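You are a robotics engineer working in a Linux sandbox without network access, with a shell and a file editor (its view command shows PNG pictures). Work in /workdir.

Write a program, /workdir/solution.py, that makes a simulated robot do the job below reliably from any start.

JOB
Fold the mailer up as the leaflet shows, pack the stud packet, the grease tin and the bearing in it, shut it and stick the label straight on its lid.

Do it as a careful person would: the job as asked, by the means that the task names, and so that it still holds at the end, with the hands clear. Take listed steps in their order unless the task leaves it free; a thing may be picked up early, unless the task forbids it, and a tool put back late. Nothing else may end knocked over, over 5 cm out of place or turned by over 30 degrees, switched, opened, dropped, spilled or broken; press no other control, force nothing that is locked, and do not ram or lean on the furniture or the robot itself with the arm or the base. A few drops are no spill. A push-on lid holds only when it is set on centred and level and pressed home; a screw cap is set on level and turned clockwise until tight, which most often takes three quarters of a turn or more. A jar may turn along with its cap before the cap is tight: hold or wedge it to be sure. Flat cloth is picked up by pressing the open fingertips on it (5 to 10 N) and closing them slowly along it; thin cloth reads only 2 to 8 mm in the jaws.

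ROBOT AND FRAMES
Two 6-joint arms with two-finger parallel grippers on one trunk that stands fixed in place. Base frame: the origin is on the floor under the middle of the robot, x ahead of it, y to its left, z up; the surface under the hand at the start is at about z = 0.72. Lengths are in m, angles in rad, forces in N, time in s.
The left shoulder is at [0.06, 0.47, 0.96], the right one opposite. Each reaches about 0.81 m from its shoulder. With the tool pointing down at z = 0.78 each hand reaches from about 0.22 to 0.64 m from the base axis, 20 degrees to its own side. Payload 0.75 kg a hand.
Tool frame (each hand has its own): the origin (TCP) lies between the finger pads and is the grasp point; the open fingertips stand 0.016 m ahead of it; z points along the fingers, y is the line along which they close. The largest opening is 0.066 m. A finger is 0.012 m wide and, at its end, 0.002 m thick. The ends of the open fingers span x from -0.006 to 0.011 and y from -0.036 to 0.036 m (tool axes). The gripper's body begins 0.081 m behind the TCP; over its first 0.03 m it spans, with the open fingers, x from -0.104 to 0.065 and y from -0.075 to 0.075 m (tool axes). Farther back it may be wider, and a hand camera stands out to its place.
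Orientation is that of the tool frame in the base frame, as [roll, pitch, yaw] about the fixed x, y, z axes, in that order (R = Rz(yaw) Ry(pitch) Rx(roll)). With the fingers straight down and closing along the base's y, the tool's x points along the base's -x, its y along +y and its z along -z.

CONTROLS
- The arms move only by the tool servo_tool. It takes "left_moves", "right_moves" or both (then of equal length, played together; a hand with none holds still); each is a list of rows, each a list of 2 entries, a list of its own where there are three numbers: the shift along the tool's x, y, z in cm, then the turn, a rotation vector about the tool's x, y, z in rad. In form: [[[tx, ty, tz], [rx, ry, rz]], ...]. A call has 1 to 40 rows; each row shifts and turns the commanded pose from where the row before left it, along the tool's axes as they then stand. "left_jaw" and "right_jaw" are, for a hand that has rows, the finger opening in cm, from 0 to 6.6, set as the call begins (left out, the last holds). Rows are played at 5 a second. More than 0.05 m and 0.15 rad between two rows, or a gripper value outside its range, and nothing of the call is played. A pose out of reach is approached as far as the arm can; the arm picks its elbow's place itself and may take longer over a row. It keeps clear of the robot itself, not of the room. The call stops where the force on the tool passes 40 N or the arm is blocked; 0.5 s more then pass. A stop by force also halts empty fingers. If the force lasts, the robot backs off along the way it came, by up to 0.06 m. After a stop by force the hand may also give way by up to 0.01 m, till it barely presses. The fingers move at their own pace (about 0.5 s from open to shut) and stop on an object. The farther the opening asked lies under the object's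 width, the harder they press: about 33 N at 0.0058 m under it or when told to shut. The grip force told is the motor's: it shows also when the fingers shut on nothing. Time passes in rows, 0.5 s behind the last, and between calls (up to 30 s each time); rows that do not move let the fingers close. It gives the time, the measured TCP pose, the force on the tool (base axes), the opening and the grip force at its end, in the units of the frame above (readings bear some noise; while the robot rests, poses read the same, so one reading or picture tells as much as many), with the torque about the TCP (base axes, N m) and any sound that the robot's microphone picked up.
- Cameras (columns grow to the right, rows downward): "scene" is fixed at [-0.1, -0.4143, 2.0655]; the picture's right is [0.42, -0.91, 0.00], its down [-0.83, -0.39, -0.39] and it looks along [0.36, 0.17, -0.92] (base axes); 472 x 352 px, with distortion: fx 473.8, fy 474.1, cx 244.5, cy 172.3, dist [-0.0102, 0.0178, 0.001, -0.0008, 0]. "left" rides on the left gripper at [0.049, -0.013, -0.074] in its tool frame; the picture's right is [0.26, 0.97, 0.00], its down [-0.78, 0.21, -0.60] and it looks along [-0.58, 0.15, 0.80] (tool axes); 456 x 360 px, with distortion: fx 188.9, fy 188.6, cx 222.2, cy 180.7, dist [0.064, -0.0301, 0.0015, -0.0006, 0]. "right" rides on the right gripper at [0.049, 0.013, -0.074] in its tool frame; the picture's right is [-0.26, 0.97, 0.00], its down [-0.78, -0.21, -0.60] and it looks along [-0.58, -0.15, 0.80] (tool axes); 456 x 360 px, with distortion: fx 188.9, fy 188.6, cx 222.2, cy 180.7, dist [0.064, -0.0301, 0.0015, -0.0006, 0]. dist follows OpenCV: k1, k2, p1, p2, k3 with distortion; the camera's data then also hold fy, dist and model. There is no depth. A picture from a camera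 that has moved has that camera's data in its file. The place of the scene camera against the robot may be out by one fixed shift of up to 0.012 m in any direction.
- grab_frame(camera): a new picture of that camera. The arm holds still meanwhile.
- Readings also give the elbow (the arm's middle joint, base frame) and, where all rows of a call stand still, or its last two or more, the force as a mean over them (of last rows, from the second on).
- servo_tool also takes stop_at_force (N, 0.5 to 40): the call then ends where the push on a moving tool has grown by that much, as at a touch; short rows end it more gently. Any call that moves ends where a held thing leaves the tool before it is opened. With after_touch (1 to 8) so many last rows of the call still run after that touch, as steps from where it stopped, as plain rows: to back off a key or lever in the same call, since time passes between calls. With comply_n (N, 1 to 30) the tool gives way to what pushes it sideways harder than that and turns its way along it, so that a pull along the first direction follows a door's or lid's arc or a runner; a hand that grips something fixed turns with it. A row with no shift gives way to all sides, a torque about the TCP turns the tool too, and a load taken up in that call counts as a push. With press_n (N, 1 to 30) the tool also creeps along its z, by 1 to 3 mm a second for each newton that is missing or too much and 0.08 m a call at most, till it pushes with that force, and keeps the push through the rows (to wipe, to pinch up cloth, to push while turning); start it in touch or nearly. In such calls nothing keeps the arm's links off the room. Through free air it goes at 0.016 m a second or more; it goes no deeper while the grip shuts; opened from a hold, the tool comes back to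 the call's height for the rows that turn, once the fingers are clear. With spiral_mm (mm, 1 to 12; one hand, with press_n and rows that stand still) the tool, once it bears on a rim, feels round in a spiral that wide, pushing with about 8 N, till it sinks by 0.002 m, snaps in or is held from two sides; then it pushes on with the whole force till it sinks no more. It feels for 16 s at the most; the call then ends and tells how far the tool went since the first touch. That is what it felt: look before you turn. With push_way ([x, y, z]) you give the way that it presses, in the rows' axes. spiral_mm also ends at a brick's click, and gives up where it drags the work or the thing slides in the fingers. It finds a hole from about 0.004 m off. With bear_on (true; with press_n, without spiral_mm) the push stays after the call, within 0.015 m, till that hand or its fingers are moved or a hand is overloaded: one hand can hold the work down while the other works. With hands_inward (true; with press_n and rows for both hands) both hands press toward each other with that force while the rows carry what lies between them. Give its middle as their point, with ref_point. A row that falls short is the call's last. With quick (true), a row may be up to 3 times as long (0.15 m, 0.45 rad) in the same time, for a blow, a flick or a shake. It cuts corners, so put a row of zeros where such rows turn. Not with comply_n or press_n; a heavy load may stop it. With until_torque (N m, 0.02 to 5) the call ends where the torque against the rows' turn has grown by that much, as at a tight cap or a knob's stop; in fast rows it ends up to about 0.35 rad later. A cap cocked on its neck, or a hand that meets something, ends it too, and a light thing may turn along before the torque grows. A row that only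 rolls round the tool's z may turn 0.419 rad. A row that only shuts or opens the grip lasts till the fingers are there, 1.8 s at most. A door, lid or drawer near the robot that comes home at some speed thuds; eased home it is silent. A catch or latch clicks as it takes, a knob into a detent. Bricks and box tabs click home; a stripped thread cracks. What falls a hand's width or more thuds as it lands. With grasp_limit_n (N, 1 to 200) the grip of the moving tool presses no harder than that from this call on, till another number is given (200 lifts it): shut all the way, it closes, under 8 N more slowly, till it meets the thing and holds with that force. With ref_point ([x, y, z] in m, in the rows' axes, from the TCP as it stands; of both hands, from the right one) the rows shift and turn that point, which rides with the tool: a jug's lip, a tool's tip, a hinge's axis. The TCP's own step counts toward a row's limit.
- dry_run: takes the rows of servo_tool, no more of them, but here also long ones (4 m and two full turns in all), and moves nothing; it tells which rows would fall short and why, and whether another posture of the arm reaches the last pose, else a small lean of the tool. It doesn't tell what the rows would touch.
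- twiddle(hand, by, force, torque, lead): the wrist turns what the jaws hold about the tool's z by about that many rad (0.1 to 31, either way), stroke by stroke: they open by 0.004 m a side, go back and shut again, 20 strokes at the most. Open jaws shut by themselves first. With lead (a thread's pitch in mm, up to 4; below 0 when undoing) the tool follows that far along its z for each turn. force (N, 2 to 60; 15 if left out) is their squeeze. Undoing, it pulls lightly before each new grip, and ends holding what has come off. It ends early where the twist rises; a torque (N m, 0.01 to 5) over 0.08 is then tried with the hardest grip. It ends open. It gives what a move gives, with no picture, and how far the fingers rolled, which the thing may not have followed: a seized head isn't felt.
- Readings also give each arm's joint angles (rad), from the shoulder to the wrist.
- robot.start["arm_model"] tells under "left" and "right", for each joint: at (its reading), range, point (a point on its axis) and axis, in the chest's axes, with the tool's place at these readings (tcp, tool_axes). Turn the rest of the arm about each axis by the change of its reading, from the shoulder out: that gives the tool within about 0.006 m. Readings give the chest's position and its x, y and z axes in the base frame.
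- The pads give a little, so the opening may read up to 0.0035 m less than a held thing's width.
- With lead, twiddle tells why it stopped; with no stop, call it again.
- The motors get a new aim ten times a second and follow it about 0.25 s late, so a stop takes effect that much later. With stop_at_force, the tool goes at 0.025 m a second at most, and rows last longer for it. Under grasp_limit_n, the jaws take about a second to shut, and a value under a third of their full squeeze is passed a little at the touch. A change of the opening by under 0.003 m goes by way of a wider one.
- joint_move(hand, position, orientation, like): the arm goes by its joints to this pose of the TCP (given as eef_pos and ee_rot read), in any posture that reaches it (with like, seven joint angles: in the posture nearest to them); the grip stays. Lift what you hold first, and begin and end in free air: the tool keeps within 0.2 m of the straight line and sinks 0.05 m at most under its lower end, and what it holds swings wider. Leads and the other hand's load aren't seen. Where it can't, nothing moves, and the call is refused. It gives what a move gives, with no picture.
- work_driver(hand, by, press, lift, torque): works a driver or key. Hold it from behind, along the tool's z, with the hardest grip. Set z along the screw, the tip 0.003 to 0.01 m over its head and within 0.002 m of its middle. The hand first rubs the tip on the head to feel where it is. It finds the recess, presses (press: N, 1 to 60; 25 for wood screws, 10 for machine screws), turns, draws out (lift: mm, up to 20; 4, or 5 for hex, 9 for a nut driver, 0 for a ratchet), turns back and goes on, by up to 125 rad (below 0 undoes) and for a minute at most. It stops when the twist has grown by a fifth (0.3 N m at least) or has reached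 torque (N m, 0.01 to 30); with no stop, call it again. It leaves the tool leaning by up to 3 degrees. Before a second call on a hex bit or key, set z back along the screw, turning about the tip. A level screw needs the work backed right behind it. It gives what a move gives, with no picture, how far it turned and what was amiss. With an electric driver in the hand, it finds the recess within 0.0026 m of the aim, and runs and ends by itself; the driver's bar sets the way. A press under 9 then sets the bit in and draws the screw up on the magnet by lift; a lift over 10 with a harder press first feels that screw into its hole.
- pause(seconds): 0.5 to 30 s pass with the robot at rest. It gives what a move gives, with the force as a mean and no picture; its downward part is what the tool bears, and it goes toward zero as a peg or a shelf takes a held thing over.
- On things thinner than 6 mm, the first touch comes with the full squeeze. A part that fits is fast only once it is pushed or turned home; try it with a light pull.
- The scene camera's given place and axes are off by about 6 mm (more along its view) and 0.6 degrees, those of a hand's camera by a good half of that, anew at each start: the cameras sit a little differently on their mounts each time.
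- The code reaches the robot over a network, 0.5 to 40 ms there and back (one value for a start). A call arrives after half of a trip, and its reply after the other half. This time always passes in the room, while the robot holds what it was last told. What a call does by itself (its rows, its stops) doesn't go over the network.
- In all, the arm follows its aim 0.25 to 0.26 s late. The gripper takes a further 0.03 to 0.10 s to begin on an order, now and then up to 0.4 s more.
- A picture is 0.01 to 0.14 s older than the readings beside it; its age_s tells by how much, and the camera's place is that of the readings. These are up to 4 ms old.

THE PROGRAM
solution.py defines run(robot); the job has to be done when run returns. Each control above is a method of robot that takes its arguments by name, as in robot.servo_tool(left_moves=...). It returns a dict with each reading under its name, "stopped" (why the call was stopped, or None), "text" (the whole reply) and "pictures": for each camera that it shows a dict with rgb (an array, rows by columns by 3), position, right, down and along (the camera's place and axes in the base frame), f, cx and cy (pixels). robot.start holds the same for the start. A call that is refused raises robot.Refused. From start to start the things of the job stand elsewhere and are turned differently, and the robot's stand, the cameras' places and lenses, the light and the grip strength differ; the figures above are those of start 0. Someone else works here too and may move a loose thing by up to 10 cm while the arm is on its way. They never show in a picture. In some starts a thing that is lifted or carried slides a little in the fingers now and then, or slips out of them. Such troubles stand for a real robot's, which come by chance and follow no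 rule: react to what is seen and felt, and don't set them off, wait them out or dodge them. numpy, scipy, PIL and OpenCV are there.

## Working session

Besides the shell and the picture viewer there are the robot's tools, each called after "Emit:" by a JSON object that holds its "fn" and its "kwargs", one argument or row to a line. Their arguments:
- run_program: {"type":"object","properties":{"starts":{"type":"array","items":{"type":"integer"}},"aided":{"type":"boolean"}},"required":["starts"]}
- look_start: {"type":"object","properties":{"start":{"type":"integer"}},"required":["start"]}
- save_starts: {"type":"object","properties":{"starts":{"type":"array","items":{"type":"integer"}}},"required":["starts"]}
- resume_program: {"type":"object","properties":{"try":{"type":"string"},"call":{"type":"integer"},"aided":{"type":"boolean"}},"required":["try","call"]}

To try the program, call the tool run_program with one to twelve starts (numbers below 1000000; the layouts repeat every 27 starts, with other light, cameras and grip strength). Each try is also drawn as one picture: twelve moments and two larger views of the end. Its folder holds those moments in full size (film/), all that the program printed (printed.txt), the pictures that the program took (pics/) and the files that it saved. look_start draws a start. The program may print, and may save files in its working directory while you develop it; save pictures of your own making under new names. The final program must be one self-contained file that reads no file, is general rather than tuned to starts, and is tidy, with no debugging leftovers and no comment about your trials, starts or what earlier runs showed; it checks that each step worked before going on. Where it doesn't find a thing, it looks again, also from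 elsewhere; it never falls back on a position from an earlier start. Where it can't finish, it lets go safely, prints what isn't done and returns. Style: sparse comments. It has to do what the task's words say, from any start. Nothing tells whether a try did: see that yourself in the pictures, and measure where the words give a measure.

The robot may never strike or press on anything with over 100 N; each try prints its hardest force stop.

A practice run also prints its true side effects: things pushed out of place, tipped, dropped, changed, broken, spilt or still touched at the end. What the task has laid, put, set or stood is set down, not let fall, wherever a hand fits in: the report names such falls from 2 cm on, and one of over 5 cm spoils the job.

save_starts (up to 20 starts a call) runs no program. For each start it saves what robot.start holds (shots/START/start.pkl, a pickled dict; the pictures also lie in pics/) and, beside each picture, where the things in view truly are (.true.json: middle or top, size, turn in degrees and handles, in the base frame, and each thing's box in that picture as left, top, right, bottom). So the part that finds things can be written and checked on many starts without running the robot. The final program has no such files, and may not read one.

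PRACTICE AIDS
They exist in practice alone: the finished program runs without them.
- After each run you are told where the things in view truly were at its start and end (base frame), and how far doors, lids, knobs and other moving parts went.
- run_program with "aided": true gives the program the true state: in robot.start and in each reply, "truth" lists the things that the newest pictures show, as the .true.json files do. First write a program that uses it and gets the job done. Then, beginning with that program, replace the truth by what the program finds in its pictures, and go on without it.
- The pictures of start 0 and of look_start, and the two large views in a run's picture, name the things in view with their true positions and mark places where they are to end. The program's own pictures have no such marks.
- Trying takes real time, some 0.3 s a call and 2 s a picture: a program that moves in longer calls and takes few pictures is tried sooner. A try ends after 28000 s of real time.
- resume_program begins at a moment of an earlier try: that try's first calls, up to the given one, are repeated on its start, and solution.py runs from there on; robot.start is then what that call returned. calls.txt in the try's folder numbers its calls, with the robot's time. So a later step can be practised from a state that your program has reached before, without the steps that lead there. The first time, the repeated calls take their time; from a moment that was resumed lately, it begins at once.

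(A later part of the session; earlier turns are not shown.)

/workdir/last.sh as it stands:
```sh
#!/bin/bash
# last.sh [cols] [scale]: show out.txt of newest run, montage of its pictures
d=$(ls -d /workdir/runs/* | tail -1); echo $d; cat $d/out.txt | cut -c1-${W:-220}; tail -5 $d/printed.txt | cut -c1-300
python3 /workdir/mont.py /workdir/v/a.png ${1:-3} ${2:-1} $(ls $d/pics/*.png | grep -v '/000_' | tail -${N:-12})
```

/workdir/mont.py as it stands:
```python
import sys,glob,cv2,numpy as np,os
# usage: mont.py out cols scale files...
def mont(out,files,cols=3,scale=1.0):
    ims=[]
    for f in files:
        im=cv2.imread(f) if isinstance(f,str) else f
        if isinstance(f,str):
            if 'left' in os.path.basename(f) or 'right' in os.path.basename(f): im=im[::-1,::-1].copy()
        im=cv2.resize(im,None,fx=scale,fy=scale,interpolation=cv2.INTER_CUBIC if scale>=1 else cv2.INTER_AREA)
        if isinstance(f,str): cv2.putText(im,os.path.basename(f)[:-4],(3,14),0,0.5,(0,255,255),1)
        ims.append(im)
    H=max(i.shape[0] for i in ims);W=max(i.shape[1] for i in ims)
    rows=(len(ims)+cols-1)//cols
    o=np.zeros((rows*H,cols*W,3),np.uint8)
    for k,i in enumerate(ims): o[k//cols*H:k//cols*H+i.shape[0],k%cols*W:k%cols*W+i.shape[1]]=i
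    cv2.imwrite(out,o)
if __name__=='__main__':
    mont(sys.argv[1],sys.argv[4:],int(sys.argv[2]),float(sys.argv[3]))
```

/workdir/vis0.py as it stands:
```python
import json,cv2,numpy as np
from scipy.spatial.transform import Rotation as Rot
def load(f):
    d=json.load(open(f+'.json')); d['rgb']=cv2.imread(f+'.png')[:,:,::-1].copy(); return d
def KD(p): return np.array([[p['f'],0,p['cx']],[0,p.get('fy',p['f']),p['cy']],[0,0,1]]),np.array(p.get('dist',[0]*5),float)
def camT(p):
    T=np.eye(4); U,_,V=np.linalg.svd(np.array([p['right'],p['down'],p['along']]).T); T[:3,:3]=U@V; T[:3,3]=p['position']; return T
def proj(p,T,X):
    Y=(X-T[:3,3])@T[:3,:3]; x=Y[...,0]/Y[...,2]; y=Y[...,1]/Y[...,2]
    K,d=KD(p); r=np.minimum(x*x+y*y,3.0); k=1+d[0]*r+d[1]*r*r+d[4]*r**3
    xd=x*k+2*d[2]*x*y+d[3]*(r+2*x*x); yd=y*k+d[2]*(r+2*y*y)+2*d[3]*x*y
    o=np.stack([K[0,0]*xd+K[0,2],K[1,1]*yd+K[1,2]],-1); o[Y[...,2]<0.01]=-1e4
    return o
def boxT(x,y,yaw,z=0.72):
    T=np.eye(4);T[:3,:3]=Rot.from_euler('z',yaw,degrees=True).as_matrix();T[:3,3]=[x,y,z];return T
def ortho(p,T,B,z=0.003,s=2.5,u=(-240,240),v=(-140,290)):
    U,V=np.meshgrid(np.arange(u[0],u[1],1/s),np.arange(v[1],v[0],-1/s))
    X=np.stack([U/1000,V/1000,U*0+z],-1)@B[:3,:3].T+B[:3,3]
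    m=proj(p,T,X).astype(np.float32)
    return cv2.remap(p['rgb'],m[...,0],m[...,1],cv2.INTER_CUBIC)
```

```bash
cd /workdir; mkdir -p src; cat > src/a_core.py <<'EOF'
"""Fold the mailer, pack it, shut it and label it.

Lengths are in mm and z counts from the table top. A hand's pose is
(x, y, z, lean_x, lean_y, spin): where its fingertips are, how far the fingers
lean from straight down toward x and y, and their turn about the vertical, in degrees.
"""
import cv2
import numpy as np
from scipy.ndimage import gaussian_filter1d, map_coordinates
from scipy.optimize import least_squares

TABLE = 720.0
TIP = np.array([2.5, 0.0, 16.0])
JOINTS = [0, 1, 3, 4, 5, 6]
FRICTION = np.array([5.0, 11.0, 7.5, 3.5, 3.0, 5.0]) / 1000
DOWN = np.diag([-1.0, 1.0, -1.0])
# Spread of an arm's errors: joint zeros, base shift and tilt, link lengths, camera shift and turn.
SPREAD = np.r_[[0.015] * 3, [0.05] * 3, [5.0] * 3, [0.006] * 2, [3.0] * 2, [4.0] * 3, [0.006] * 3]


class Failed(Exception):
    pass


def turn(vector):
    return cv2.Rodrigues(np.asarray(vector, float))[0]


def turn_of(rotation):
    skew = np.array([rotation[2, 1] - rotation[1, 2], rotation[0, 2] - rotation[2, 0], rotation[1, 0] - rotation[0, 1]])
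    if np.trace(rotation) > 2.9999:
        return skew / 2
    return cv2.Rodrigues(np.ascontiguousarray(rotation))[0].ravel()


def frame(position=(0, 0, 0), rotation=np.eye(3)):
    result = np.eye(4)
    result[:3, :3], result[:3, 3] = rotation, position
    return result


def flat(x, y, yaw):
    return frame((x, y, 0), turn((0, 0, np.radians(yaw))))


def nudge(six):
    return frame(six[:3], turn(six[3:]))


def inverse(a):
    return frame(-a[:3, 3] @ a[:3, :3], a[:3, :3].T)


def carry(a, points):
    return np.asarray(points, float) @ a[:3, :3].T + a[:3, 3]


def heading(degrees):
    return np.array([np.cos(np.radians(degrees)), np.sin(np.radians(degrees))])


def bearing(vector):
    return np.degrees(np.arctan2(vector[1], vector[0]))


def wrap(degrees, period=360):
    return (degrees + period / 2) % period - period / 2


def pose_frame(pose):
    lean_x, lean_y, spin = np.radians(pose[3:])
    return frame(pose[:3], turn((lean_y, -lean_x, 0)) @ turn((0, 0, spin)) @ DOWN)


def placed(place, pose):
    """A pose given in the axes of a thing at place = (x, y, yaw), in the table's axes."""
    a = flat(*place)
    return np.r_[carry(a, pose[:3]), a[:2, :2] @ pose[3:5], pose[5] + place[2]]


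def relative(place, pose):
    a = inverse(flat(*place))
    return np.r_[carry(a, pose[:3]), a[:2, :2] @ pose[3:5], pose[5] - place[2]]


class Arm:
    """One arm's kinematics, its calibrated errors and what it was last told."""

    def __init__(self, name, start):
        model = start["arm_model"][name]
        chest = np.array(start["chest position"]) * 1000 - (0, 0, TABLE)
        self.name = name
        self.side = -1 if name == "left" else 1
        self.zero = np.array(model["at"])[JOINTS]
        self.limits = np.array(model["range"])[JOINTS]
        self.points = np.array(model["point"])[JOINTS] * 1000 + chest
        axes = np.array(model["axis"])[JOINTS]
        self.axes = axes / np.linalg.norm(axes, axis=1)[:, None]
        u, _, v = np.linalg.svd(np.array(model["tool_axes"]).T)
        self.home = frame(np.array(model["tcp"]) * 1000 + chest, u @ v)
        self.errors = np.zeros(len(SPREAD))
        self.read(start)
        self.restart()

    def chain(self, q):
        a, points, axes = np.eye(4), [], []
        for point, axis, angle in zip(self.points, self.axes, q - self.zero):
            points.append(carry(a, point))
            axes.append(a[:3, :3] @ axis)
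            rotation = turn(axis * angle)
            a = a @ frame(point - rotation @ point, rotation)
        return a @ self.home, np.array(points), np.array(axes)

    def tool(self, q, errors=None):
        """Where the tool truly is at these joint readings."""
        e = self.errors if errors is None else errors
        a, p, _ = self.chain(q + e[:6])
        a[:3, 3] += (e[11] * (p[2] - p[1]) + e[12] * (p[4] - p[2])) / 300 - p[1]
        return frame(p[1] + e[6:9], turn((e[9], e[10], 0))) @ a

    def solve(self, goal, q, errors=None):
        q = q.copy()
        for _ in range(40):
            a = self.tool(q, errors)
            miss = np.r_[goal[:3, 3] - a[:3, 3], 300 * turn_of(goal[:3, :3] @ a[:3, :3].T)]
            if np.abs(miss).max() < 0.03:
                break
            _, points, axes = self.chain(q)
            jacobian = np.hstack([np.cross(axes, a[:3, 3] - points), 300 * axes])
            step = np.linalg.solve(jacobian @ jacobian.T + 20 * np.eye(6), jacobian @ miss)
            q = np.clip(q + step / max(1, np.abs(step).max() / 0.3), *self.limits.T)
        return q, np.abs(miss).max()

    def joints_for(self, pose, q):
        return self.solve(pose_frame(pose) @ frame(-TIP), q)

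    def sag(self, q):
        a, p, axes = self.chain(q)
        wrist = np.cross(axes, p[4] - p)[:, 2]
        tool = np.cross(axes, a[:3, 3] - p)[:, 2]
        return (wrist * (0, 25, 34, 0, 0, 0) + tool * (0, 16, 6, 20, 0, 0)) * 1e-6

    def read(self, reply):
        roll, pitch, yaw = reply[self.name + "_ee_rot"]
        rotation = turn((0, 0, yaw)) @ turn((0, pitch, 0)) @ turn((roll, 0, 0))
        self.reading = frame(np.array(reply[self.name + "_eef_pos"]) * 1000 - (0, 0, TABLE), rotation)
        angles = np.array(reply[self.name + "_joint angles"])[JOINTS]
        self.q = self.solve(self.reading, angles, 0 * SPREAD)[0]
        self.force = np.array(reply[self.name + "_ft_force"])
        self.opening = reply[self.name + "_opening"] * 1000

    def restart(self):
        """Take the measured pose as the commanded one."""
        self.command = self.reading
        self.aim_q = self.q
        self.way = np.zeros(6)
        self.trim = np.zeros(6)
        self.aim = self.pose()

    def pose(self):
        a = self.tool(self.q) @ frame(TIP)
        lean = a[:2, 2] * np.arccos(np.clip(-a[2, 2], -1, 1)) / max(np.hypot(*a[:2, 2]), 1e-9)
        spin = bearing(-turn((-lean[1], lean[0], 0)) @ a[:3, 0])
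        near = np.degrees(self.side * (self.q[0] - self.q[5]))
        return np.r_[a[:3, 3], np.degrees(lean), near + wrap(spin - near)]

    def row_to(self, q):
        """The row that brings the soft joints to q, leading them by their sag and friction."""
        self.way = np.clip(self.way + (q - self.aim_q) / 0.001, -1, 1)
        self.aim_q = q
        goal = self.chain(q + self.sag(q) + FRICTION * self.way + self.trim)[0]
        step = inverse(self.command) @ goal
        self.command = goal
        return [(step[:3, 3] / 10).tolist(), turn_of(step[:3, :3]).tolist()]


class Hands:
    """Moves both arms along paths of poses."""

    def __init__(self, robot):
        self.robot = robot
        self.left, self.right = self.arms = [Arm(name, robot.start) for name in ("left", "right")]
        self.reply = robot.start

    def call(self, control, **arguments):
        self.reply = getattr(self.robot, control)(**arguments)
        for arm in self.arms:
            arm.read(self.reply)
        return self.reply

    def plan(self, paths, pace):
        """Poses and joints row by row, in step for all the arms given."""
        plans = {arm: [(arm.aim, arm.aim_q)] for arm in paths}
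        for leg in range(max(map(len, paths.values()))):
            ends = {arm: (plans[arm][-1][0], path[min(leg, len(path) - 1)]) for arm, path in paths.items()}
            count = max(max(np.linalg.norm((b - a)[:3]) / pace, np.linalg.norm((b - a)[3:]) / 6.5, 1) for a, b in ends.values())
            for arm, (a, b) in ends.items():
                for pose in np.linspace(a, b, int(np.ceil(count)) + 1)[1:]:
                    q, miss = arm.joints_for(pose, plans[arm][-1][1])
                    if miss > 2:
                        raise Failed(f"the {arm.name} hand can't reach {np.round(pose)}")
                    plans[arm].append((pose, q))
        return {arm: rows[1:] for arm, rows in plans.items()}

    def move(self, paths, pace=30, jaws=None, **options):
        """Follow the paths at pace mm a row. Tells whether a stop that was asked for ended it."""
        jaws = jaws or {}
        paths = {arm: np.atleast_2d(np.array(path, float)) for arm, path in {**{a: a.aim for a in jaws}, **paths}.items()}
        plans = self.plan(paths, pace)
        options.update({arm.name + "_jaw": opening / 10 for arm, opening in jaws.items()})
        for first in range(0, max(map(len, plans.values())), 40):
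            for arm, rows in plans.items():
                options[arm.name + "_moves"] = moves = []
                for pose, q in rows[first:first + 40]:
                    arm.trim *= np.exp(-np.abs(q - arm.aim_q) / 0.2)
                    arm.aim = pose
                    moves.append(arm.row_to(q))
            reply = self.call("servo_tool", **options)
            if reply["stopped"] or "short" in reply["text"]:
                for arm in plans:
                    arm.restart()
                if reply["stopped"] and "stop_at_force" in options:
                    return True
                raise Failed(reply["stopped"] or "a hand fell short of its aim")
        return False

    def settle(self, arm, within=0.8, tries=3):
        """Trim the command until the fingertips are at their aim."""
        for _ in range(tries):
            if np.linalg.norm((arm.pose() - arm.aim)[:3]) < within:
                break
            miss = arm.aim_q - arm.q
            wrong = np.abs(miss) > (0.001, 0.001, 0.0015, 0.003, 0.003, 0.01)
            arm.trim += miss * (wrong & (miss * arm.way > 0))
            arm.way = np.where(wrong, np.sign(miss), arm.way)
            self.move({arm: arm.aim})

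    def anchor(self, arm, pose):
        """Go to a pose by an absolute order, so that the commanded pose is known."""
        q = self.plan({arm: np.array([pose], float)}, 60)[arm][-1][1]
        goal = arm.chain(q)[0]
        angles = [np.arctan2(goal[2, 1], goal[2, 2]), -np.arcsin(goal[2, 0]), np.arctan2(goal[1, 0], goal[0, 0])]
        self.call("joint_move", hand=arm.name, position=((goal[:3, 3] + (0, 0, TABLE)) / 1000).tolist(),
                  orientation=[float(a) for a in angles], like=np.insert(q, 2, 0).tolist())
        arm.restart()
        if not self.reply["stopped"]:
            arm.command, arm.aim, arm.aim_q = goal, np.array(pose, float), q
EOF
cat > mkcal.py <<'EOF'
import sys; sys.path.insert(0,'src')
from a_core import *
from vis0 import camT
import pickle
half,data=pickle.load(open('cal007.pkl','rb')); out={}
def mm(T): T=T.copy(); T[:3,3]=T[:3,3]*1000-(0,0,720); return T
for st in (2,6):
  s=pickle.load(open(f'shots/{st}/start.pkl','rb'))
  for h in ('left','right'):
    A=Arm(h,s); D=[]
    for d in data:
        if d[0]==st and d[2]==h: A.read(d[4][1]); D.append((A.q,inverse(A.reading)@mm(camT(d[3])),mm(d[1]@d[5])))
    print(np.std([d[1][:3,3] for d in D],0))
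    def res(x):
        o=[]
        for q,C,T in D: E=inverse(A.tool(q,x)@nudge(x[13:]))@T@inverse(C); o.append(np.r_[E[:3,3],turn_of(E[:3,:3])*200])
        return np.array(o)
    r=least_squares(lambda y:np.r_[res(y*SPREAD).ravel()*2,y],0*SPREAD); out[st,h]=r.x*SPREAD; print(np.round(r.x,1),res(out[st,h]).std(0).round(2))
pickle.dump(out,open('calx.pkl','wb'))
EOF
python3 mkcal.py
cat > dev0.py <<'EOF'
import sys,pickle,re; sys.path.insert(0,'/workdir/src')
from a_core import *
np.set_printoptions(suppress=True,precision=1,linewidth=200)
def f(v): return '('+' '.join(f'{x:.1f}' for x in v)+')'
class Dev(Hands):
    def __init__(s,robot,st):
        sys.stdout=open('out.txt','w',buffering=1)
        super().__init__(robot); s.n=0; s.quiet=False
        cal=pickle.load(open('/workdir/calx.pkl','rb'))
        for a in s.arms: a.errors=cal[st,a.name]; a.restart()
        m=[t for t in robot.start['truth'] if t['name']=='mailer'][0]; s.box=np.array([m['centre'][0]*1000,m['centre'][1]*1000,m['yaw']])
    def call(s,control,**k):
        r=super().call(control,**k); s.n+=1
        extra={a:b for a,b in r.items() if not a.startswith(('left_','right_','chest','text','time','truth','pictures','stopped','left joints','right joints','stops so'))}
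        if not s.quiet or extra or r['stopped']:
            print(f"#{s.n}",*[f"{a.name[0].upper()}{f(relative(s.box,a.aim)[:3])} e{f((relative(s.box,a.pose())-relative(s.box,a.aim))[:3])} F{np.round(a.force@flat(*s.box)[:3,:3]).astype(int)}" for a in s.arms if a.name+'_moves' in k],s.ang(r),r['stopped'] or '',extra or '')
        return r
    def ang(s,r):
        T={t['name']:t for t in r.get('truth',[])}; m=T.get('mailer')
        if m: s.tb=np.array([m['centre'][0]*1000,m['centre'][1]*1000,m['yaw']])
        return (f"M{np.round(relative(s.box,np.r_[s.tb[:2],0,0,0,s.tb[2]])[[0,1,5]]).astype(int)}{'t%d'%m['tilt'] if m['tilt'] else ''} " if m else '')+' '.join(''.join(w[0] for w in n.split()[1:])+f"={t['now']:.0f}" for n,t in sorted(T.items()) if abs(t.get('now',0))>0.6)
    def pic(s,c):
        r=s.robot.grab_frame(camera=c); s.n+=1; print('  pic',c,s.ang(r)); return r['pictures'][c]
    def go(s,L=None,R=None,pace=30,jl=None,jr=None,**k):
        return s.move({a:[placed(s.box,p) for p in np.atleast_2d(np.array(P,float))] for a,P in ((s.left,L),(s.right,R)) if P is not None},pace,{a:j for a,j in ((s.left,jl),(s.right,jr)) if j is not None},**k)
EOF
cat > solution.py <<'EOF'
import sys; sys.path.insert(0,'/workdir')
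from dev0 import *
def run(robot):
    g=Dev(robot,2)
    g.anchor(g.left,(300,100,200,0,0,0)); g.anchor(g.right,(300,-200,200,0,0,0))
    L=(20,0,0); R=(-10,0,90)
    g.go((20,0,30,*L),(222,25,30,*R),jl=0,jr=0); g.settle(g.left); g.settle(g.right)
    for z in (8,5,3,1,-2,-5): g.go((20,0,z,*L),pace=10)
    for z in (6,4,3,2,1,0): g.go(R=(222,25,z,*R),pace=10)
    g.pic('right')
    for u,z in ((219,0),(216,0),(213,0),(210,1),(208,3),(208,6),(208,10),(205,20),(195,30),(190,40)): g.go(R=(u,25,z,*R),pace=3)
    g.pic('right'); g.pic('scene')
    for u,z in ((170,40),(150,40),(130,40),(110,40),(100,50)): g.go(R=(u,25,z,*R),pace=5)
    g.pic('scene')
    g.go(R=(220,25,40,*R),pace=10)
    g.pic('right')
    for t in (2,5,10,20): g.call('pause',seconds=t)
EOF
```

```text
[0.16353588 0.31913548 0.16539604]
[-0.5 -0.5 -0.   0.5 -0.3 -1.8 -0.5 -0.5 -0.3 -0.7  1.1 -1.2 -0.7 -1.4
  0.1  0.5 -0.4 -1.   0.2] [0.49 0.31 0.56 0.23 0.43 0.23]
[0.33707189 0.297608   0.17549017]
[ 0.2 -0.2  0.  -0.2  0.3  0.6  0.6  0.9 -0.2 -0.3  0.1 -0.8 -0.2 -0.1
 -0.4 -1.2  1.3  0.3  0.1] [0.37 0.33 0.75 0.48 0.7  0.16]
[0.36877278 0.27550115 0.15890364]
[ 0.3 -0.2  0.5 -0.2  1.1 -1.1  2.8 -0.9 -0.2  0.4 -0.8 -0.7 -0.4  0.9
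  1.6 -0.4 -0.5 -0.9  0.1] [0.31 0.53 0.76 0.37 0.56 0.45]
[0.39560634 0.36160521 0.1789261 ]
[ 1.2 -0.2 -0.6 -1.   0.1 -1.2 -0.4  0.9 -0.1 -1.7  0.6 -1.1 -0.2 -0.3
 -0.3  0.4  0.3 -0.9 -0.1] [0.44 0.59 0.66 0.67 0.45 0.27]
```

Emit:
{"fn": "run_program", "kwargs": {
  "starts": [2],
  "aided": true
}}

```text
start 2: the program ran to its end; ended at 79 s after 45 calls; force stops 0; side effects: kit box is still touched; picture: runs/008_start2/film.png
truly, at the start (base frame, m): mailer middle [0.304, -0.015, 0.721], turned -96.0 degrees; stud packet middle [0.252, 0.296, 0.728], turned -146.0 degrees; mailer inside top [0.308, -0.015, 0.723], turned -96.0 degrees; grease tin middle [0.475, 0.259, 0.728], turned -122.0 degrees; bearing middle [0.42, 0.137, 0.728], turned 145.0 degrees; label middle [0.411, -0.496, 0.795], turned -84.0 degrees; mailer right back ear middle [0.373, -0.131, 0.721], turned to 0.0 degrees (shut 90.0, open 0.0); mailer right lid wing middle [0.455, -0.131, 0.721], turned to 0.0 degrees (shut 90.0, open 0.0); mailer right wall top middle [0.288, -0.167, 0.721], turned to -0.0 degrees (shut 90.0, open 0.0); mailer right inner wall middle [0.284, -0.2, 0.721], turned to -0.0 degrees (shut 90.0, open 0.0); mailer right outer wall middle [0.291, -0.133, 0.721], turned to -0.0 degrees (shut 90.0, open 0.0); mailer back wall middle [0.386, -0.024, 0.721], turned to -0.0 degrees (shut 90.0, open 0.0); mailer left inner wall middle [0.324, 0.17, 0.721], turned to -0.0 degrees (shut 90.0, open 0.0); mailer lid middle [0.466, -0.032, 0.721], turned to -0.0 degrees (shut 90.0, open 0.0); mailer left wall top middle [0.321, 0.137, 0.721], turned to -0.0 degrees (shut 90.0, open 0.0); mailer right front ear middle [0.213, -0.113, 0.721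], turned to -0.0 degrees (shut 90.0, open 0.0)
truly, at the end (base frame, m): mailer middle [0.316, -0.018, 0.721], turned -95.0 degrees; stud packet middle [0.252, 0.296, 0.728], turned -146.0 degrees; mailer inside top [0.32, -0.019, 0.723], turned -95.0 degrees; grease tin middle [0.475, 0.259, 0.728], turned -122.0 degrees; bearing middle [0.42, 0.137, 0.728], turned 145.0 degrees; label middle [0.411, -0.496, 0.795], turned -84.0 degrees; mailer right inner wall middle [0.298, -0.203, 0.722], turned to -0.2 degrees (shut 90.0, open 0.0); mailer back wall middle [0.397, -0.026, 0.721], turned to 0.0 degrees (shut 90.0, open 0.0); mailer right wall top middle [0.301, -0.17, 0.722], turned to -0.2 degrees (shut 90.0, open 0.0); mailer front wall middle [0.234, -0.011, 0.722], turned to 0.1 degrees (shut 90.0, open 0.0); mailer right outer wall middle [0.304, -0.137, 0.722], turned to 0.2 degrees (shut 90.0, open 0.0); mailer right back ear middle [0.386, -0.133, 0.722], turned to 0.0 degrees (shut 90.0, open 0.0); mailer right front ear middle [0.225, -0.118, 0.722], turned to 0.0 degrees (shut 90.0, open 0.0); mailer left outer wall middle [0.327, 0.1, 0.721], turned to 0.0 degrees (shut 90.0, open 0.0); mailer left back ear middle [0.406, 0.081, 0.722], turned to 0.0 degrees (shut 90.0, open 0.0); mailer left front ear middle [0.245, 0.096, 0.722], turned to 0.0 degrees (shut 90.0, open 0.0)
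truly, parts that move: mailer right back ear turns from 90 (shut) to 0 (open) degrees: 0 at the start, 0 to 0 on the way, 0 at the end; mailer right lid wing turns from 90 (shut) to 0 (open) degrees: 0 at the start, 0 to 0 on the way, 0 at the end; mailer right wall top turns from 90 (shut) to 0 (open) degrees: -0 at the start, -0.2 to 7.8 on the way, -0.2 at the end; mailer right inner wall turns from 90 (shut) to 0 (open) degrees: -0 at the start, -0.2 to 7.8 on the way, -0.2 at the end; mailer right outer wall turns from 90 (shut) to 0 (open) degrees: -0 at the start, -0 to 0.7 on the way, 0.2 at the end; mailer back wall turns from 90 (shut) to 0 (open) degrees: -0 at the start, -0 to -0 on the way, 0 at the end; mailer left inner wall turns from 90 (shut) to 0 (open) degrees: -0 at the start, -0 to -0 on the way, -0 at the end; mailer lid turns from 90 (shut) to 0 (open) degrees: -0 at the start, -0 to -0 on the way, -0 at the end
```

```bash
cd /workdir; ./last.sh
```

```text
/workdir/runs/008_start2
#1 M[0 0 0]   
#2 M[0 0 0]   
#3 L(20.0 0.0 30.0) e(0.7 0.7 1.7) F[-5 -3  2] R(222.0 25.0 30.0) e(0.8 -0.0 0.8) F[-1  1  1] M[0 0 0]   
#4 L(20.0 0.0 30.0) e(2.4 0.1 0.7) F[-5 -3  2] M[0 0 0]   
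#5 L(20.0 0.0 30.0) e(1.2 -0.9 0.1) F[ 3  1 -1] M[0 0 0]   
#6 L(20.0 0.0 30.0) e(-1.9 -0.7 -3.8) F[ 4  3 -4] M[0 0 0]   
#7 R(222.0 25.0 30.0) e(1.0 0.6 -0.7) F[0 1 2] M[0 0 0]   
#8 R(222.0 25.0 30.0) e(0.0 -0.5 -0.2) F[-1  3 -3] M[0 0 0]   
#9 L(20.0 0.0 8.0) e(-0.7 2.0 0.2) F[-4 -3  1] M[0 0 0]   
#10 L(20.0 0.0 5.0) e(-0.5 2.5 1.4) F[-3 -3  2] M[0 0 0]   
#11 L(20.0 0.0 3.0) e(-0.6 2.1 1.8) F[-5 -3  6] M[0 0 0]   
#12 L(20.0 0.0 1.0) e(0.2 2.8 3.6) F[-4 -3  6] M[1 0 0]   
#13 L(20.0 0.0 -2.0) e(1.2 3.8 6.7) F[-5 -4  7] M[2 1 0]   
#14 L(20.0 0.0 -5.0) e(3.2 4.7 9.6) F[-2 -3  6] M[4 2 0]   
#15 R(222.0 25.0 6.0) e(-0.5 -1.4 0.3) F[ 3 -2  2] M[4 2 0]   
#16 R(222.0 25.0 4.0) e(-0.7 -1.3 0.2) F[ 2 -2  2] M[4 2 0]   
#17 R(222.0 25.0 3.0) e(-0.7 -1.5 -0.6) F[ 2 -2  3] M[4 2 0]   
#18 R(222.0 25.0 2.0) e(-0.8 -1.3 -0.1) F[ 2 -2  2] M[4 2 0]   
#19 R(222.0 25.0 1.0) e(-1.2 -0.9 -0.8) F[ 3 -2  3] M[4 2 0]   
#20 R(222.0 25.0 0.0) e(-1.0 -0.8 -0.5) F[ 2 -2  2] M[4 2 0]   
  pic right M[4 2 0] 
#22 R(219.0 25.0 0.0) e(1.0 -0.9 -0.9) F[ 1 -1  1] M[4 2 0]   
#23 R(216.0 25.0 0.0) e(3.1 -1.1 -1.3) F[ 5 -2  2] M[5 3 0]   
#24 R(213.0 25.0 0.0) e(6.2 -1.0 -1.8) F[ 9 -2  3] M[5 3 0]   
#25 R(210.0 25.0 1.0) e(9.1 -1.0 -2.7) F[10 -3  3] M[5 3 0]   
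#26 R(208.0 25.0 3.0) e(11.1 -1.0 -4.0) F[ 7  0 -5] M[5 3 0]   
#27 R(208.0 25.0 6.0) e(10.5 -0.2 -4.7) F[ 9  4 -4] M[4 3 0] riw=1 rwt=1  
#28 R(208.0 25.0 10.0) e(10.0 -0.3 -3.9) F[ 6  2 -3] M[4 3 0] riw=3 row=1 rwt=3  
#29 R(205.0 25.0 20.0) e(11.0 -0.4 -4.3) F[ 9  0 -2] M[4 3 0] riw=8 rwt=8  
#30 R(195.0 25.0 30.0) e(0.6 -1.0 -0.1) F[ 0  0 -3] M[4 3 0]   
#31 R(190.0 25.0 40.0) e(-0.2 -1.1 -0.3) F[ 0  1 -3] M[4 3 0]   
  pic right M[4 3 0] 
  pic scene M[4 3 0] 
#34 R(170.0 25.0 40.0) e(0.1 -1.4 -0.8) F[ 3 -2  1] M[4 3 0]   
#35 R(150.0 25.0 40.0) e(1.1 -1.2 -0.1) F[ 4 -2  1] M[4 3 0]   
#36 R(130.0 25.0 40.0) e(10.0 1.1 -1.2) F[15 -3  5] M[4 4 0]   
#37 R(110.0 25.0 40.0) e(22.8 14.4 -3.0) F[27 -3  8] M[-2 13  1]   
#38 R(100.0 25.0 50.0) e(32.9 15.3 -9.1) F[ 25   1 -10] M[-3 16  1]   
  pic scene M[-3 16  1] 
#40 R(220.0 25.0 40.0) e(-0.7 0.4 -0.7) F[-3  2 -2] M[ 0 13  1]   
  pic right M[ 0 13  1] 
#42 M[ 0 13  1]   
#43 M[ 1 12  1]   
#44 M[ 2 12  1]   
#45 M[ 2 12  1]   
```

```bash
cd /workdir; cat >> dev0.py <<'EOF'
def low(pose,opening):
    """pose of the hand such that the lower fingertip's inner edge is at pose[:3]"""
    pose=np.array(pose,float); y=pose_frame(pose)[:3,1]; y=y*np.sign(y[2]); pose[:3]+=y*opening/2; return pose
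EOF
cat > solution.py <<'EOF'
import sys; sys.path.insert(0,'/workdir')
from dev0 import *
def run(robot):
    g=Dev(robot,2)
    g.anchor(g.left,(300,100,200,0,0,90)); g.anchor(g.right,(300,-200,200,0,0,0))
    L=(10,0,180); R=(-45,0,90); o=20
    g.go((-20,0,30,*L),low((222,25,30,*R),o),jl=0,jr=o); print(g.left.q,g.right.q)
    for z in (8,-3): g.go((-20,0,z,*L),pace=10)
    for z in (6,3,1.5,.5): g.go(R=low((222,25,z,*R),o),pace=10)
    g.pic('right')
    for u,z in ((218,1),(215,1),(212,1),(210,2),(209,5),(209,10),(207,20),(203,30),(196,40),(185,48)): g.go(R=low((u,25,z,*R),o),pace=3)
    g.pic('right'); g.pic('scene')
    g.go(R=low((230,25,50,*R),o),pace=10)
    g.pic('right')
    for t in (2,5,10): g.call('pause',seconds=t)
    g.go(R=[low((225,25,3,*R),o),low((200,25,3,*R),o)],pace=10)
    for u,z in ((185,20),(170,40),(150,40),(130,40),(110,50),(90,50),(70,50)): g.go(R=low((u,25,z,*R),o),pace=5)
    g.pic('scene');g.pic('right')
    g.go(R=low((230,25,50,*R),o),pace=20)
    g.pic('right')
    for t in (2,5,10,20): g.call('pause',seconds=t)
EOF
```

```text
(no output)
```

Emit:
{"fn": "run_program", "kwargs": {
  "starts": [2],
  "aided": true
}}

```text
start 2: the program ran to its end; ended at 96 s after 43 calls; force stops 0; side effects: kit box is still touched; picture: runs/009_start2/film.png
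truly, at the start (base frame, m): mailer middle [0.304, -0.015, 0.721], turned -96.0 degrees; stud packet middle [0.252, 0.296, 0.728], turned -146.0 degrees; mailer inside top [0.308, -0.015, 0.723], turned -96.0 degrees; grease tin middle [0.475, 0.259, 0.728], turned -122.0 degrees; bearing middle [0.42, 0.137, 0.728], turned 145.0 degrees; label middle [0.411, -0.496, 0.795], turned -84.0 degrees; mailer right back ear middle [0.373, -0.131, 0.721], turned to 0.0 degrees (shut 90.0, open 0.0); mailer right lid wing middle [0.455, -0.131, 0.721], turned to 0.0 degrees (shut 90.0, open 0.0); mailer right wall top middle [0.288, -0.167, 0.721], turned to -0.0 degrees (shut 90.0, open 0.0); mailer right inner wall middle [0.284, -0.2, 0.721], turned to -0.0 degrees (shut 90.0, open 0.0); mailer right outer wall middle [0.291, -0.133, 0.721], turned to -0.0 degrees (shut 90.0, open 0.0); mailer back wall middle [0.386, -0.024, 0.721], turned to -0.0 degrees (shut 90.0, open 0.0); mailer left inner wall middle [0.324, 0.17, 0.721], turned to -0.0 degrees (shut 90.0, open 0.0); mailer lid middle [0.466, -0.032, 0.721], turned to -0.0 degrees (shut 90.0, open 0.0); mailer left wall top middle [0.321, 0.137, 0.721], turned to -0.0 degrees (shut 90.0, open 0.0); mailer right front ear middle [0.213, -0.113, 0.721], turned to -0.0 degrees (shut 90.0, open 0.0)
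truly, at the end (base frame, m): mailer middle [0.311, 0.04, 0.721], turned -93.0 degrees; stud packet middle [0.252, 0.296, 0.728], turned -146.0 degrees; mailer inside top [0.315, 0.04, 0.723], turned -93.0 degrees; grease tin middle [0.475, 0.259, 0.728], turned -122.0 degrees; bearing middle [0.436, 0.17, 0.728], turned 126.0 degrees; label middle [0.411, -0.496, 0.795], turned -84.0 degrees; mailer right outer wall middle [0.304, -0.078, 0.721], turned to 0.0 degrees (shut 90.0, open 0.0); mailer back wall middle [0.393, 0.035, 0.722], turned to 0.0 degrees (shut 90.0, open 0.0); mailer front wall middle [0.229, 0.045, 0.722], turned to 0.2 degrees (shut 90.0, open 0.0); mailer right back ear middle [0.385, -0.072, 0.722], turned to 0.2 degrees (shut 90.0, open 0.0); mailer right front ear middle [0.224, -0.062, 0.722], turned to 0.2 degrees (shut 90.0, open 0.0); mailer right wall top middle [0.301, -0.112, 0.722], turned to -0.0 degrees (shut 90.0, open 0.0); mailer right inner wall middle [0.3, -0.132, 0.746], turned to 55.2 degrees (shut 90.0, open 0.0); mailer left outer wall middle [0.318, 0.159, 0.722], turned to 0.0 degrees (shut 90.0, open 0.0); mailer left back ear middle [0.398, 0.143, 0.722], turned to 0.3 degrees (shut 90.0, open 0.0); mailer lid middle [0.473, 0.03, 0.722], turned to -0.0 degrees (shut 90.0, open 0.0)
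truly, parts that move: mailer right back ear turns from 90 (shut) to 0 (open) degrees: 0 at the start, 0 to 0.2 on the way, 0.2 at the end; mailer right lid wing turns from 90 (shut) to 0 (open) degrees: 0 at the start, 0 to 0 on the way, 0 at the end; mailer right wall top turns from 90 (shut) to 0 (open) degrees: -0 at the start, -0 to 14.4 on the way, -0 at the end; mailer right inner wall turns from 90 (shut) to 0 (open) degrees: -0 at the start, -0 to 111.7 on the way, 55.2 at the end; mailer right outer wall turns from 90 (shut) to 0 (open) degrees: -0 at the start, -0.1 to 2.7 on the way, 0 at the end; mailer back wall turns from 90 (shut) to 0 (open) degrees: -0 at the start, -0 to 0.1 on the way, 0 at the end; mailer left inner wall turns from 90 (shut) to 0 (open) degrees: -0 at the start, -0 to -0 on the way, -0 at the end; mailer lid turns from 90 (shut) to 0 (open) degrees: -0 at the start, -0.1 to -0 on the way, -0 at the end
```

```bash
cd /workdir; ./last.sh
```

```text
/workdir/runs/009_start2
#1 M[0 0 0]   
#2 M[0 0 0]   
#3 L(-20.0 -0.0 30.0) e(-1.1 1.4 1.3) F[-5 -2  1] R(214.9 25.0 37.1) e(2.0 -1.6 -1.5) F[-1  1  1] M[0 0 0]   
[1.  0.8 1.4 0.1 0.8 2.5] [ 0.3  0.4  2.5  1.8  0.7 -1.3]
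#4 L(-20.0 -0.0 8.0) e(0.7 2.8 2.1) F[-3 -2  2] M[0 0 0]   
#5 L(-20.0 -0.0 -3.0) e(1.7 3.2 5.9) F[-5 -4  8] M[1 1 0]   
#6 R(214.9 25.0 13.1) e(0.6 -1.1 -1.0) F[ 1 -3  3] M[2 1 0]   
#7 R(214.9 25.0 10.1) e(0.8 -0.5 -1.1) F[ 1 -2  4] M[2 1 0]   
#8 R(214.9 25.0 8.6) e(1.1 0.0 -1.0) F[ 0 -2  2] M[2 1 0]   
#9 R(214.9 25.0 7.6) e(1.0 0.2 -0.2) F[ 5 -3  8] M[2 1 0]   
  pic right M[2 1 0] 
#11 R(210.9 25.0 8.1) e(4.9 0.4 -0.6) F[ 7 -4  5] M[2 1 0]   
#12 R(207.9 25.0 8.1) e(1.6 0.4 0.0) F[ 3 -2  2] M[2 1 0]   
#13 R(204.9 25.0 8.1) e(3.0 0.3 -0.5) F[ 7 -4 11] M[2 1 0]   
#14 R(202.9 25.0 9.1) e(4.4 1.6 -1.5) F[ 6  0 -2] M[2 1 0]   
#15 R(201.9 25.0 12.1) e(5.1 1.2 -2.8) F[ 3  2 -4] M[2 1 0]   
#16 R(201.9 25.0 17.1) e(5.3 0.1 -2.2) F[ 2  1 -5] M[2 1 0] riw=1 row=2 rwt=1  
#17 R(199.9 25.0 27.1) e(5.6 0.3 -3.1) F[ 4  2 -5] M[2 1 0] riw=4 row=3 rwt=4  
#18 R(195.9 25.0 37.1) e(2.4 -1.6 -1.1) F[ 0  2 -4] M[2 1 0]   
#19 R(188.9 25.0 47.1) e(1.5 0.4 -0.8) F[ 1 -1 -3] M[3 1 0]   
#20 R(177.9 25.0 55.1) e(1.5 0.2 -0.5) F[ 1  0 -4] M[3 1 0]   
  pic right M[3 1 0] 
  pic scene M[3 1 0] 
#23 R(222.9 25.0 57.1) e(0.7 -1.4 -0.7) F[-3  2 -4] M[3 1 0]   
  pic right M[3 1 0] 
#25 M[3 1 0]   
#26 M[3 1 0]   
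#27 M[3 1 0]   
#28 R(192.9 25.0 10.1) e(14.8 0.3 -2.5) F[25 -9 26] M[3 2 0]   
#29 R(177.9 25.0 27.1) e(14.3 5.5 -6.7) F[13 -1 -2] M[-10   4   1] lbe=1 riw=7 rwt=6  
#30 R(162.9 25.0 47.1) e(9.4 7.6 -2.4) F[11 -1  3] M[-20   5   1] riw=24 rwt=14  
#31 R(142.9 25.0 47.1) e(14.2 11.3 -3.7) F[17 -2  9] M[-36   5   2] riw=28 rwt=9  
#32 R(122.9 25.0 47.1) e(13.2 12.8 -2.7) F[14 -2  8] M[-55   3   3] riw=30 rwt=8  
#33 R(102.9 25.0 57.1) e(2.1 11.2 7.2) F[6 1 5] M[-59   2   3] riw=67 rwt=5  
#34 R(82.9 25.0 57.1) e(-1.9 9.9 9.3) F[ 3  0 10] M[-59   2   3] riw=96 rwt=1  
#35 R(62.9 25.0 57.1) e(-0.0 8.5 5.2) F[1 0 6] M[-59   2   3] riw=112 rwt=4  
  pic scene M[-59   2   3] riw=112 rwt=4
  pic right M[-59   2   3] riw=112 rwt=4
#38 R(222.9 25.0 57.1) e(-0.5 -0.3 0.2) F[ 0  3 -3] M[-56   1   2] riw=55  
  pic right M[-56   1   2] riw=55
#40 M[-56   1   2] riw=55  
#41 M[-56   1   2] riw=55  
#42 M[-56   1   2] riw=55  
#43 M[-55   1   3] riw=55  
```

View /workdir/v/a.png

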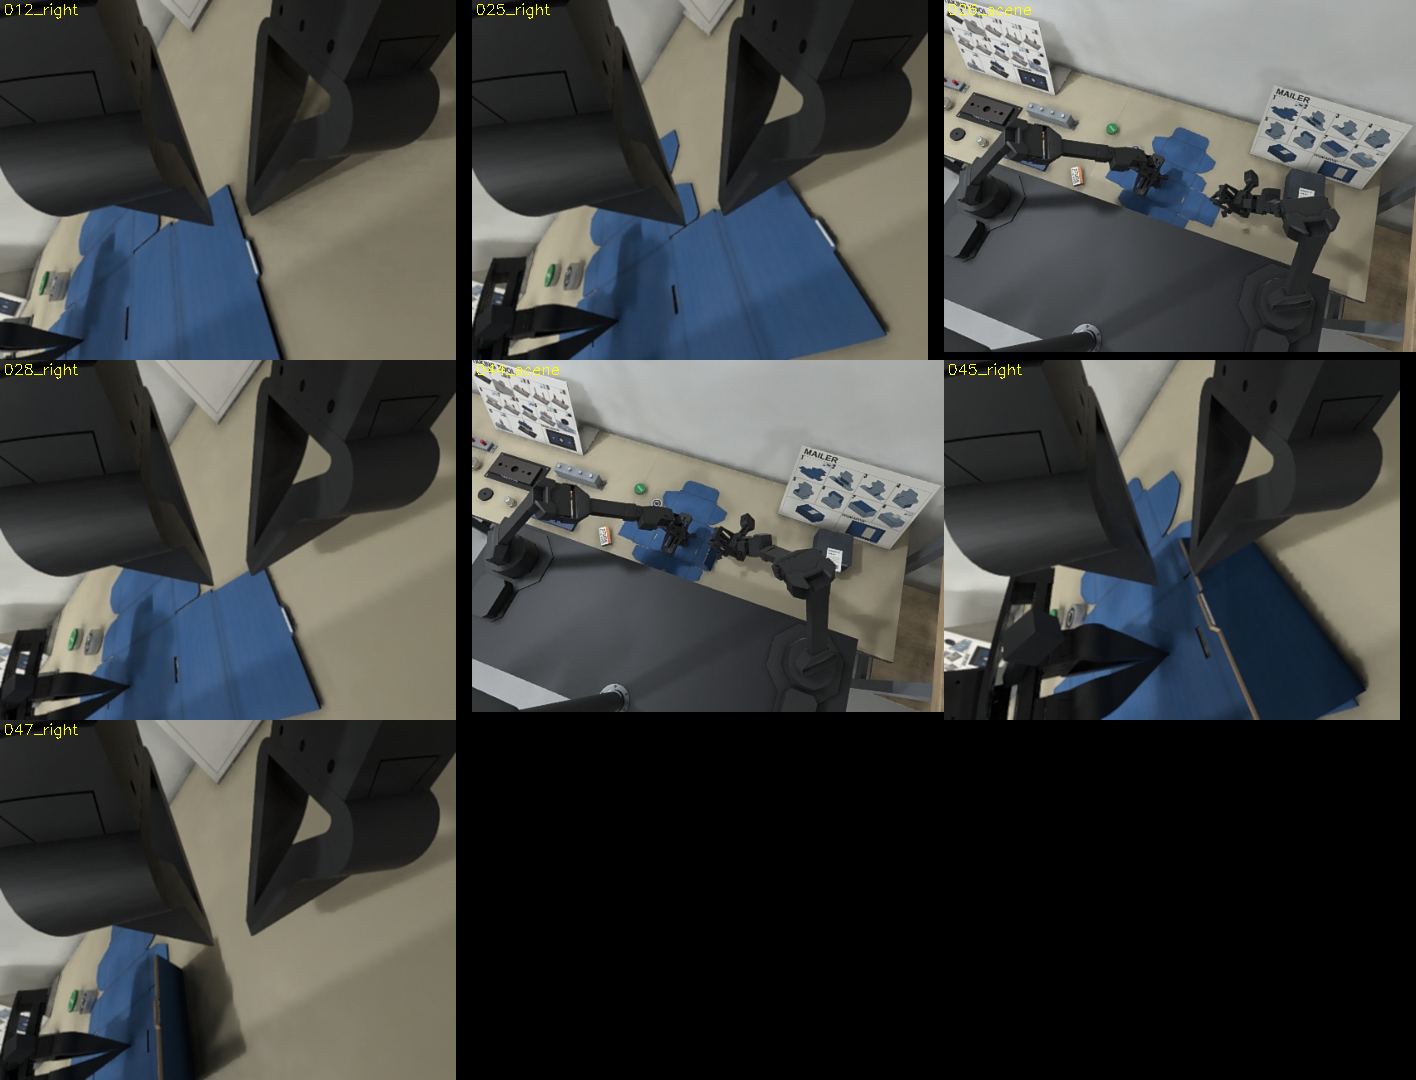

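```bash
cd /workdir
python3 - <<'EOF'
from vis0 import *
from mont import mont
ims=[]
B=boxT(0,0,-90)
for i in range(27):
    o=None
    for c in ('scene','right','left'):
        p=load(f'shots/{i}/pics/000_{c}'); m=ortho(p,camT(p),B,z=0,s=.25,u=(-600,650),v=(100,850))[:,:,::-1].copy()
        if o is None:o=m
        else:
            k=(o.max(2)<70)&(m.max(2)>70); o[k]=m[k]
    for x in range(200,850,100): cv2.line(o,(0,int((850-x)*.25)),(400,int((850-x)*.25)),(0,0,255) if x in(400,700) else (0,160,0),1) if x in (400,700) else 0
    for u in (-300,0,300): cv2.line(o,(int((u+600)*.25),0),(int((u+600)*.25),300),(0,0,255),1)
    cv2.putText(o,str(i),(2,14),0,.5,(0,255,255),2); ims.append(o)
mont('v/a.png',ims,5,1)
EOF
```

```text
(no output)
```

View /workdir/v/a.png

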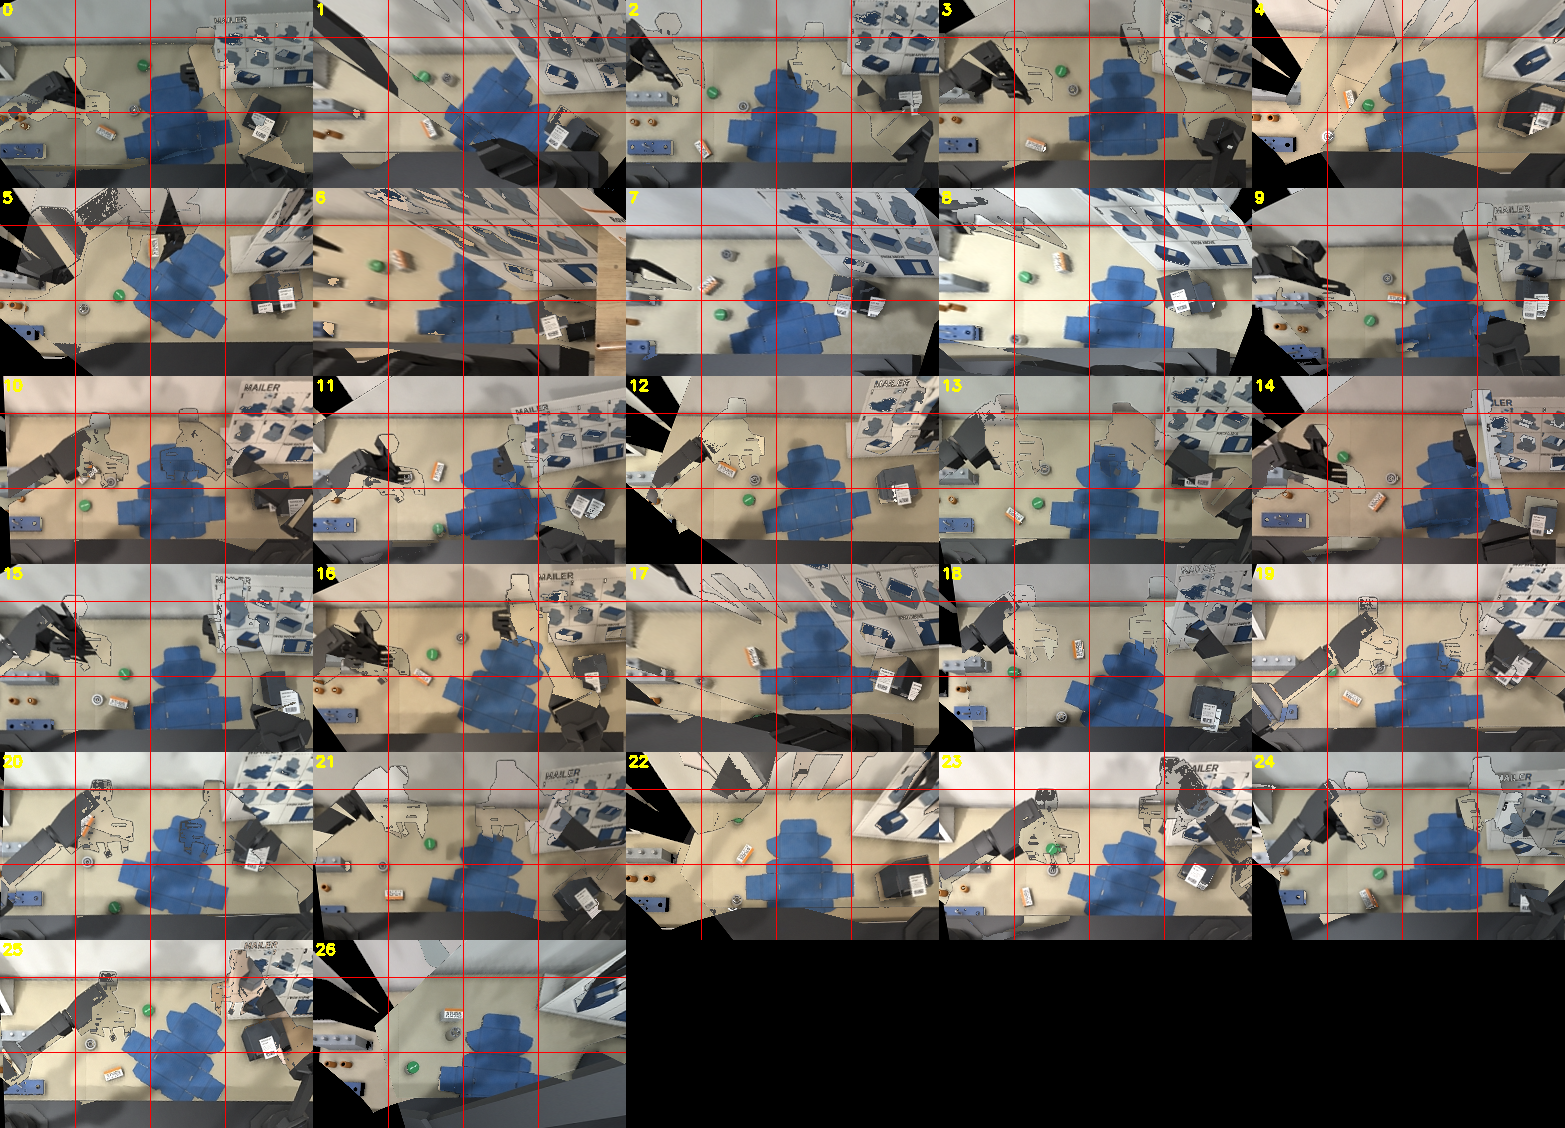

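```bash
cd /workdir; cat >> dev0.py <<'EOF'
def arc(h,az,r,angles,O,dz=0,o=0):
    n=heading(az); P=[np.r_[np.array(h[:2])+n*r*np.cos(np.radians(a)),1.5+r*np.sin(np.radians(a))+dz,O] for a in np.atleast_1d(angles)]
    return [low(p,o) for p in P] if o else P
EOF
cat > solution.py <<'EOF'
import sys; sys.path.insert(0,'/workdir')
from dev0 import *
def run(robot):
    g=Dev(robot,2)
    g.anchor(g.left,(300,100,200,0,0,0)); g.anchor(g.right,(300,-200,200,0,0,0))
    L=(30,0,90); R=(-15,0,90); o=25
    for hold,h,ln in (((-50,150),(77,170),51),((-45,-10),(85,-75),46)):
        g.quiet=True
        g.go((*hold,50,*L),arc(h,0,ln+5,0,R,50,o),jl=0,jr=o)
        g.go((*hold,10,*L),arc(h,0,ln+5,0,R,10,o),pace=10)
        g.quiet=False
        g.go((*hold,-6,*L),arc(h,0,ln+5,0,R,-1.5,o),pace=5)
        g.go((hold[0]+4,hold[1],-6,*L),pace=5); h=(h[0]+5,h[1])
        for a in (3,10,20,40,60): g.go(R=arc(h,0,ln-6,[a-5,a] if a>10 else a,R,0,o),pace=5)
        g.go(R=arc(h,0,ln+15,[60,20],R,0,o))
        for top in (90,120,120,150,170,170) if ln>50 else (170,):
            g.quiet=True
            g.go(R=arc(h,0,ln+8,0,R,2),jr=0)
            g.quiet=False
            g.go(R=arc(h,0,ln,range(15,91,15),R,-10)+arc(h,0,ln-10,range(90,top+1,10),R),pace=10)
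            g.go(R=arc(h,0,ln-10,range(top,89,-15),R)+arc(h,0,ln+15,[50,20],R),pace=15)
        g.call('pause',seconds=30)
        g.pic('right')
        g.go((*hold,100,*L),(150,h[1],100,*R))
EOF
```

```text
(no output)
```

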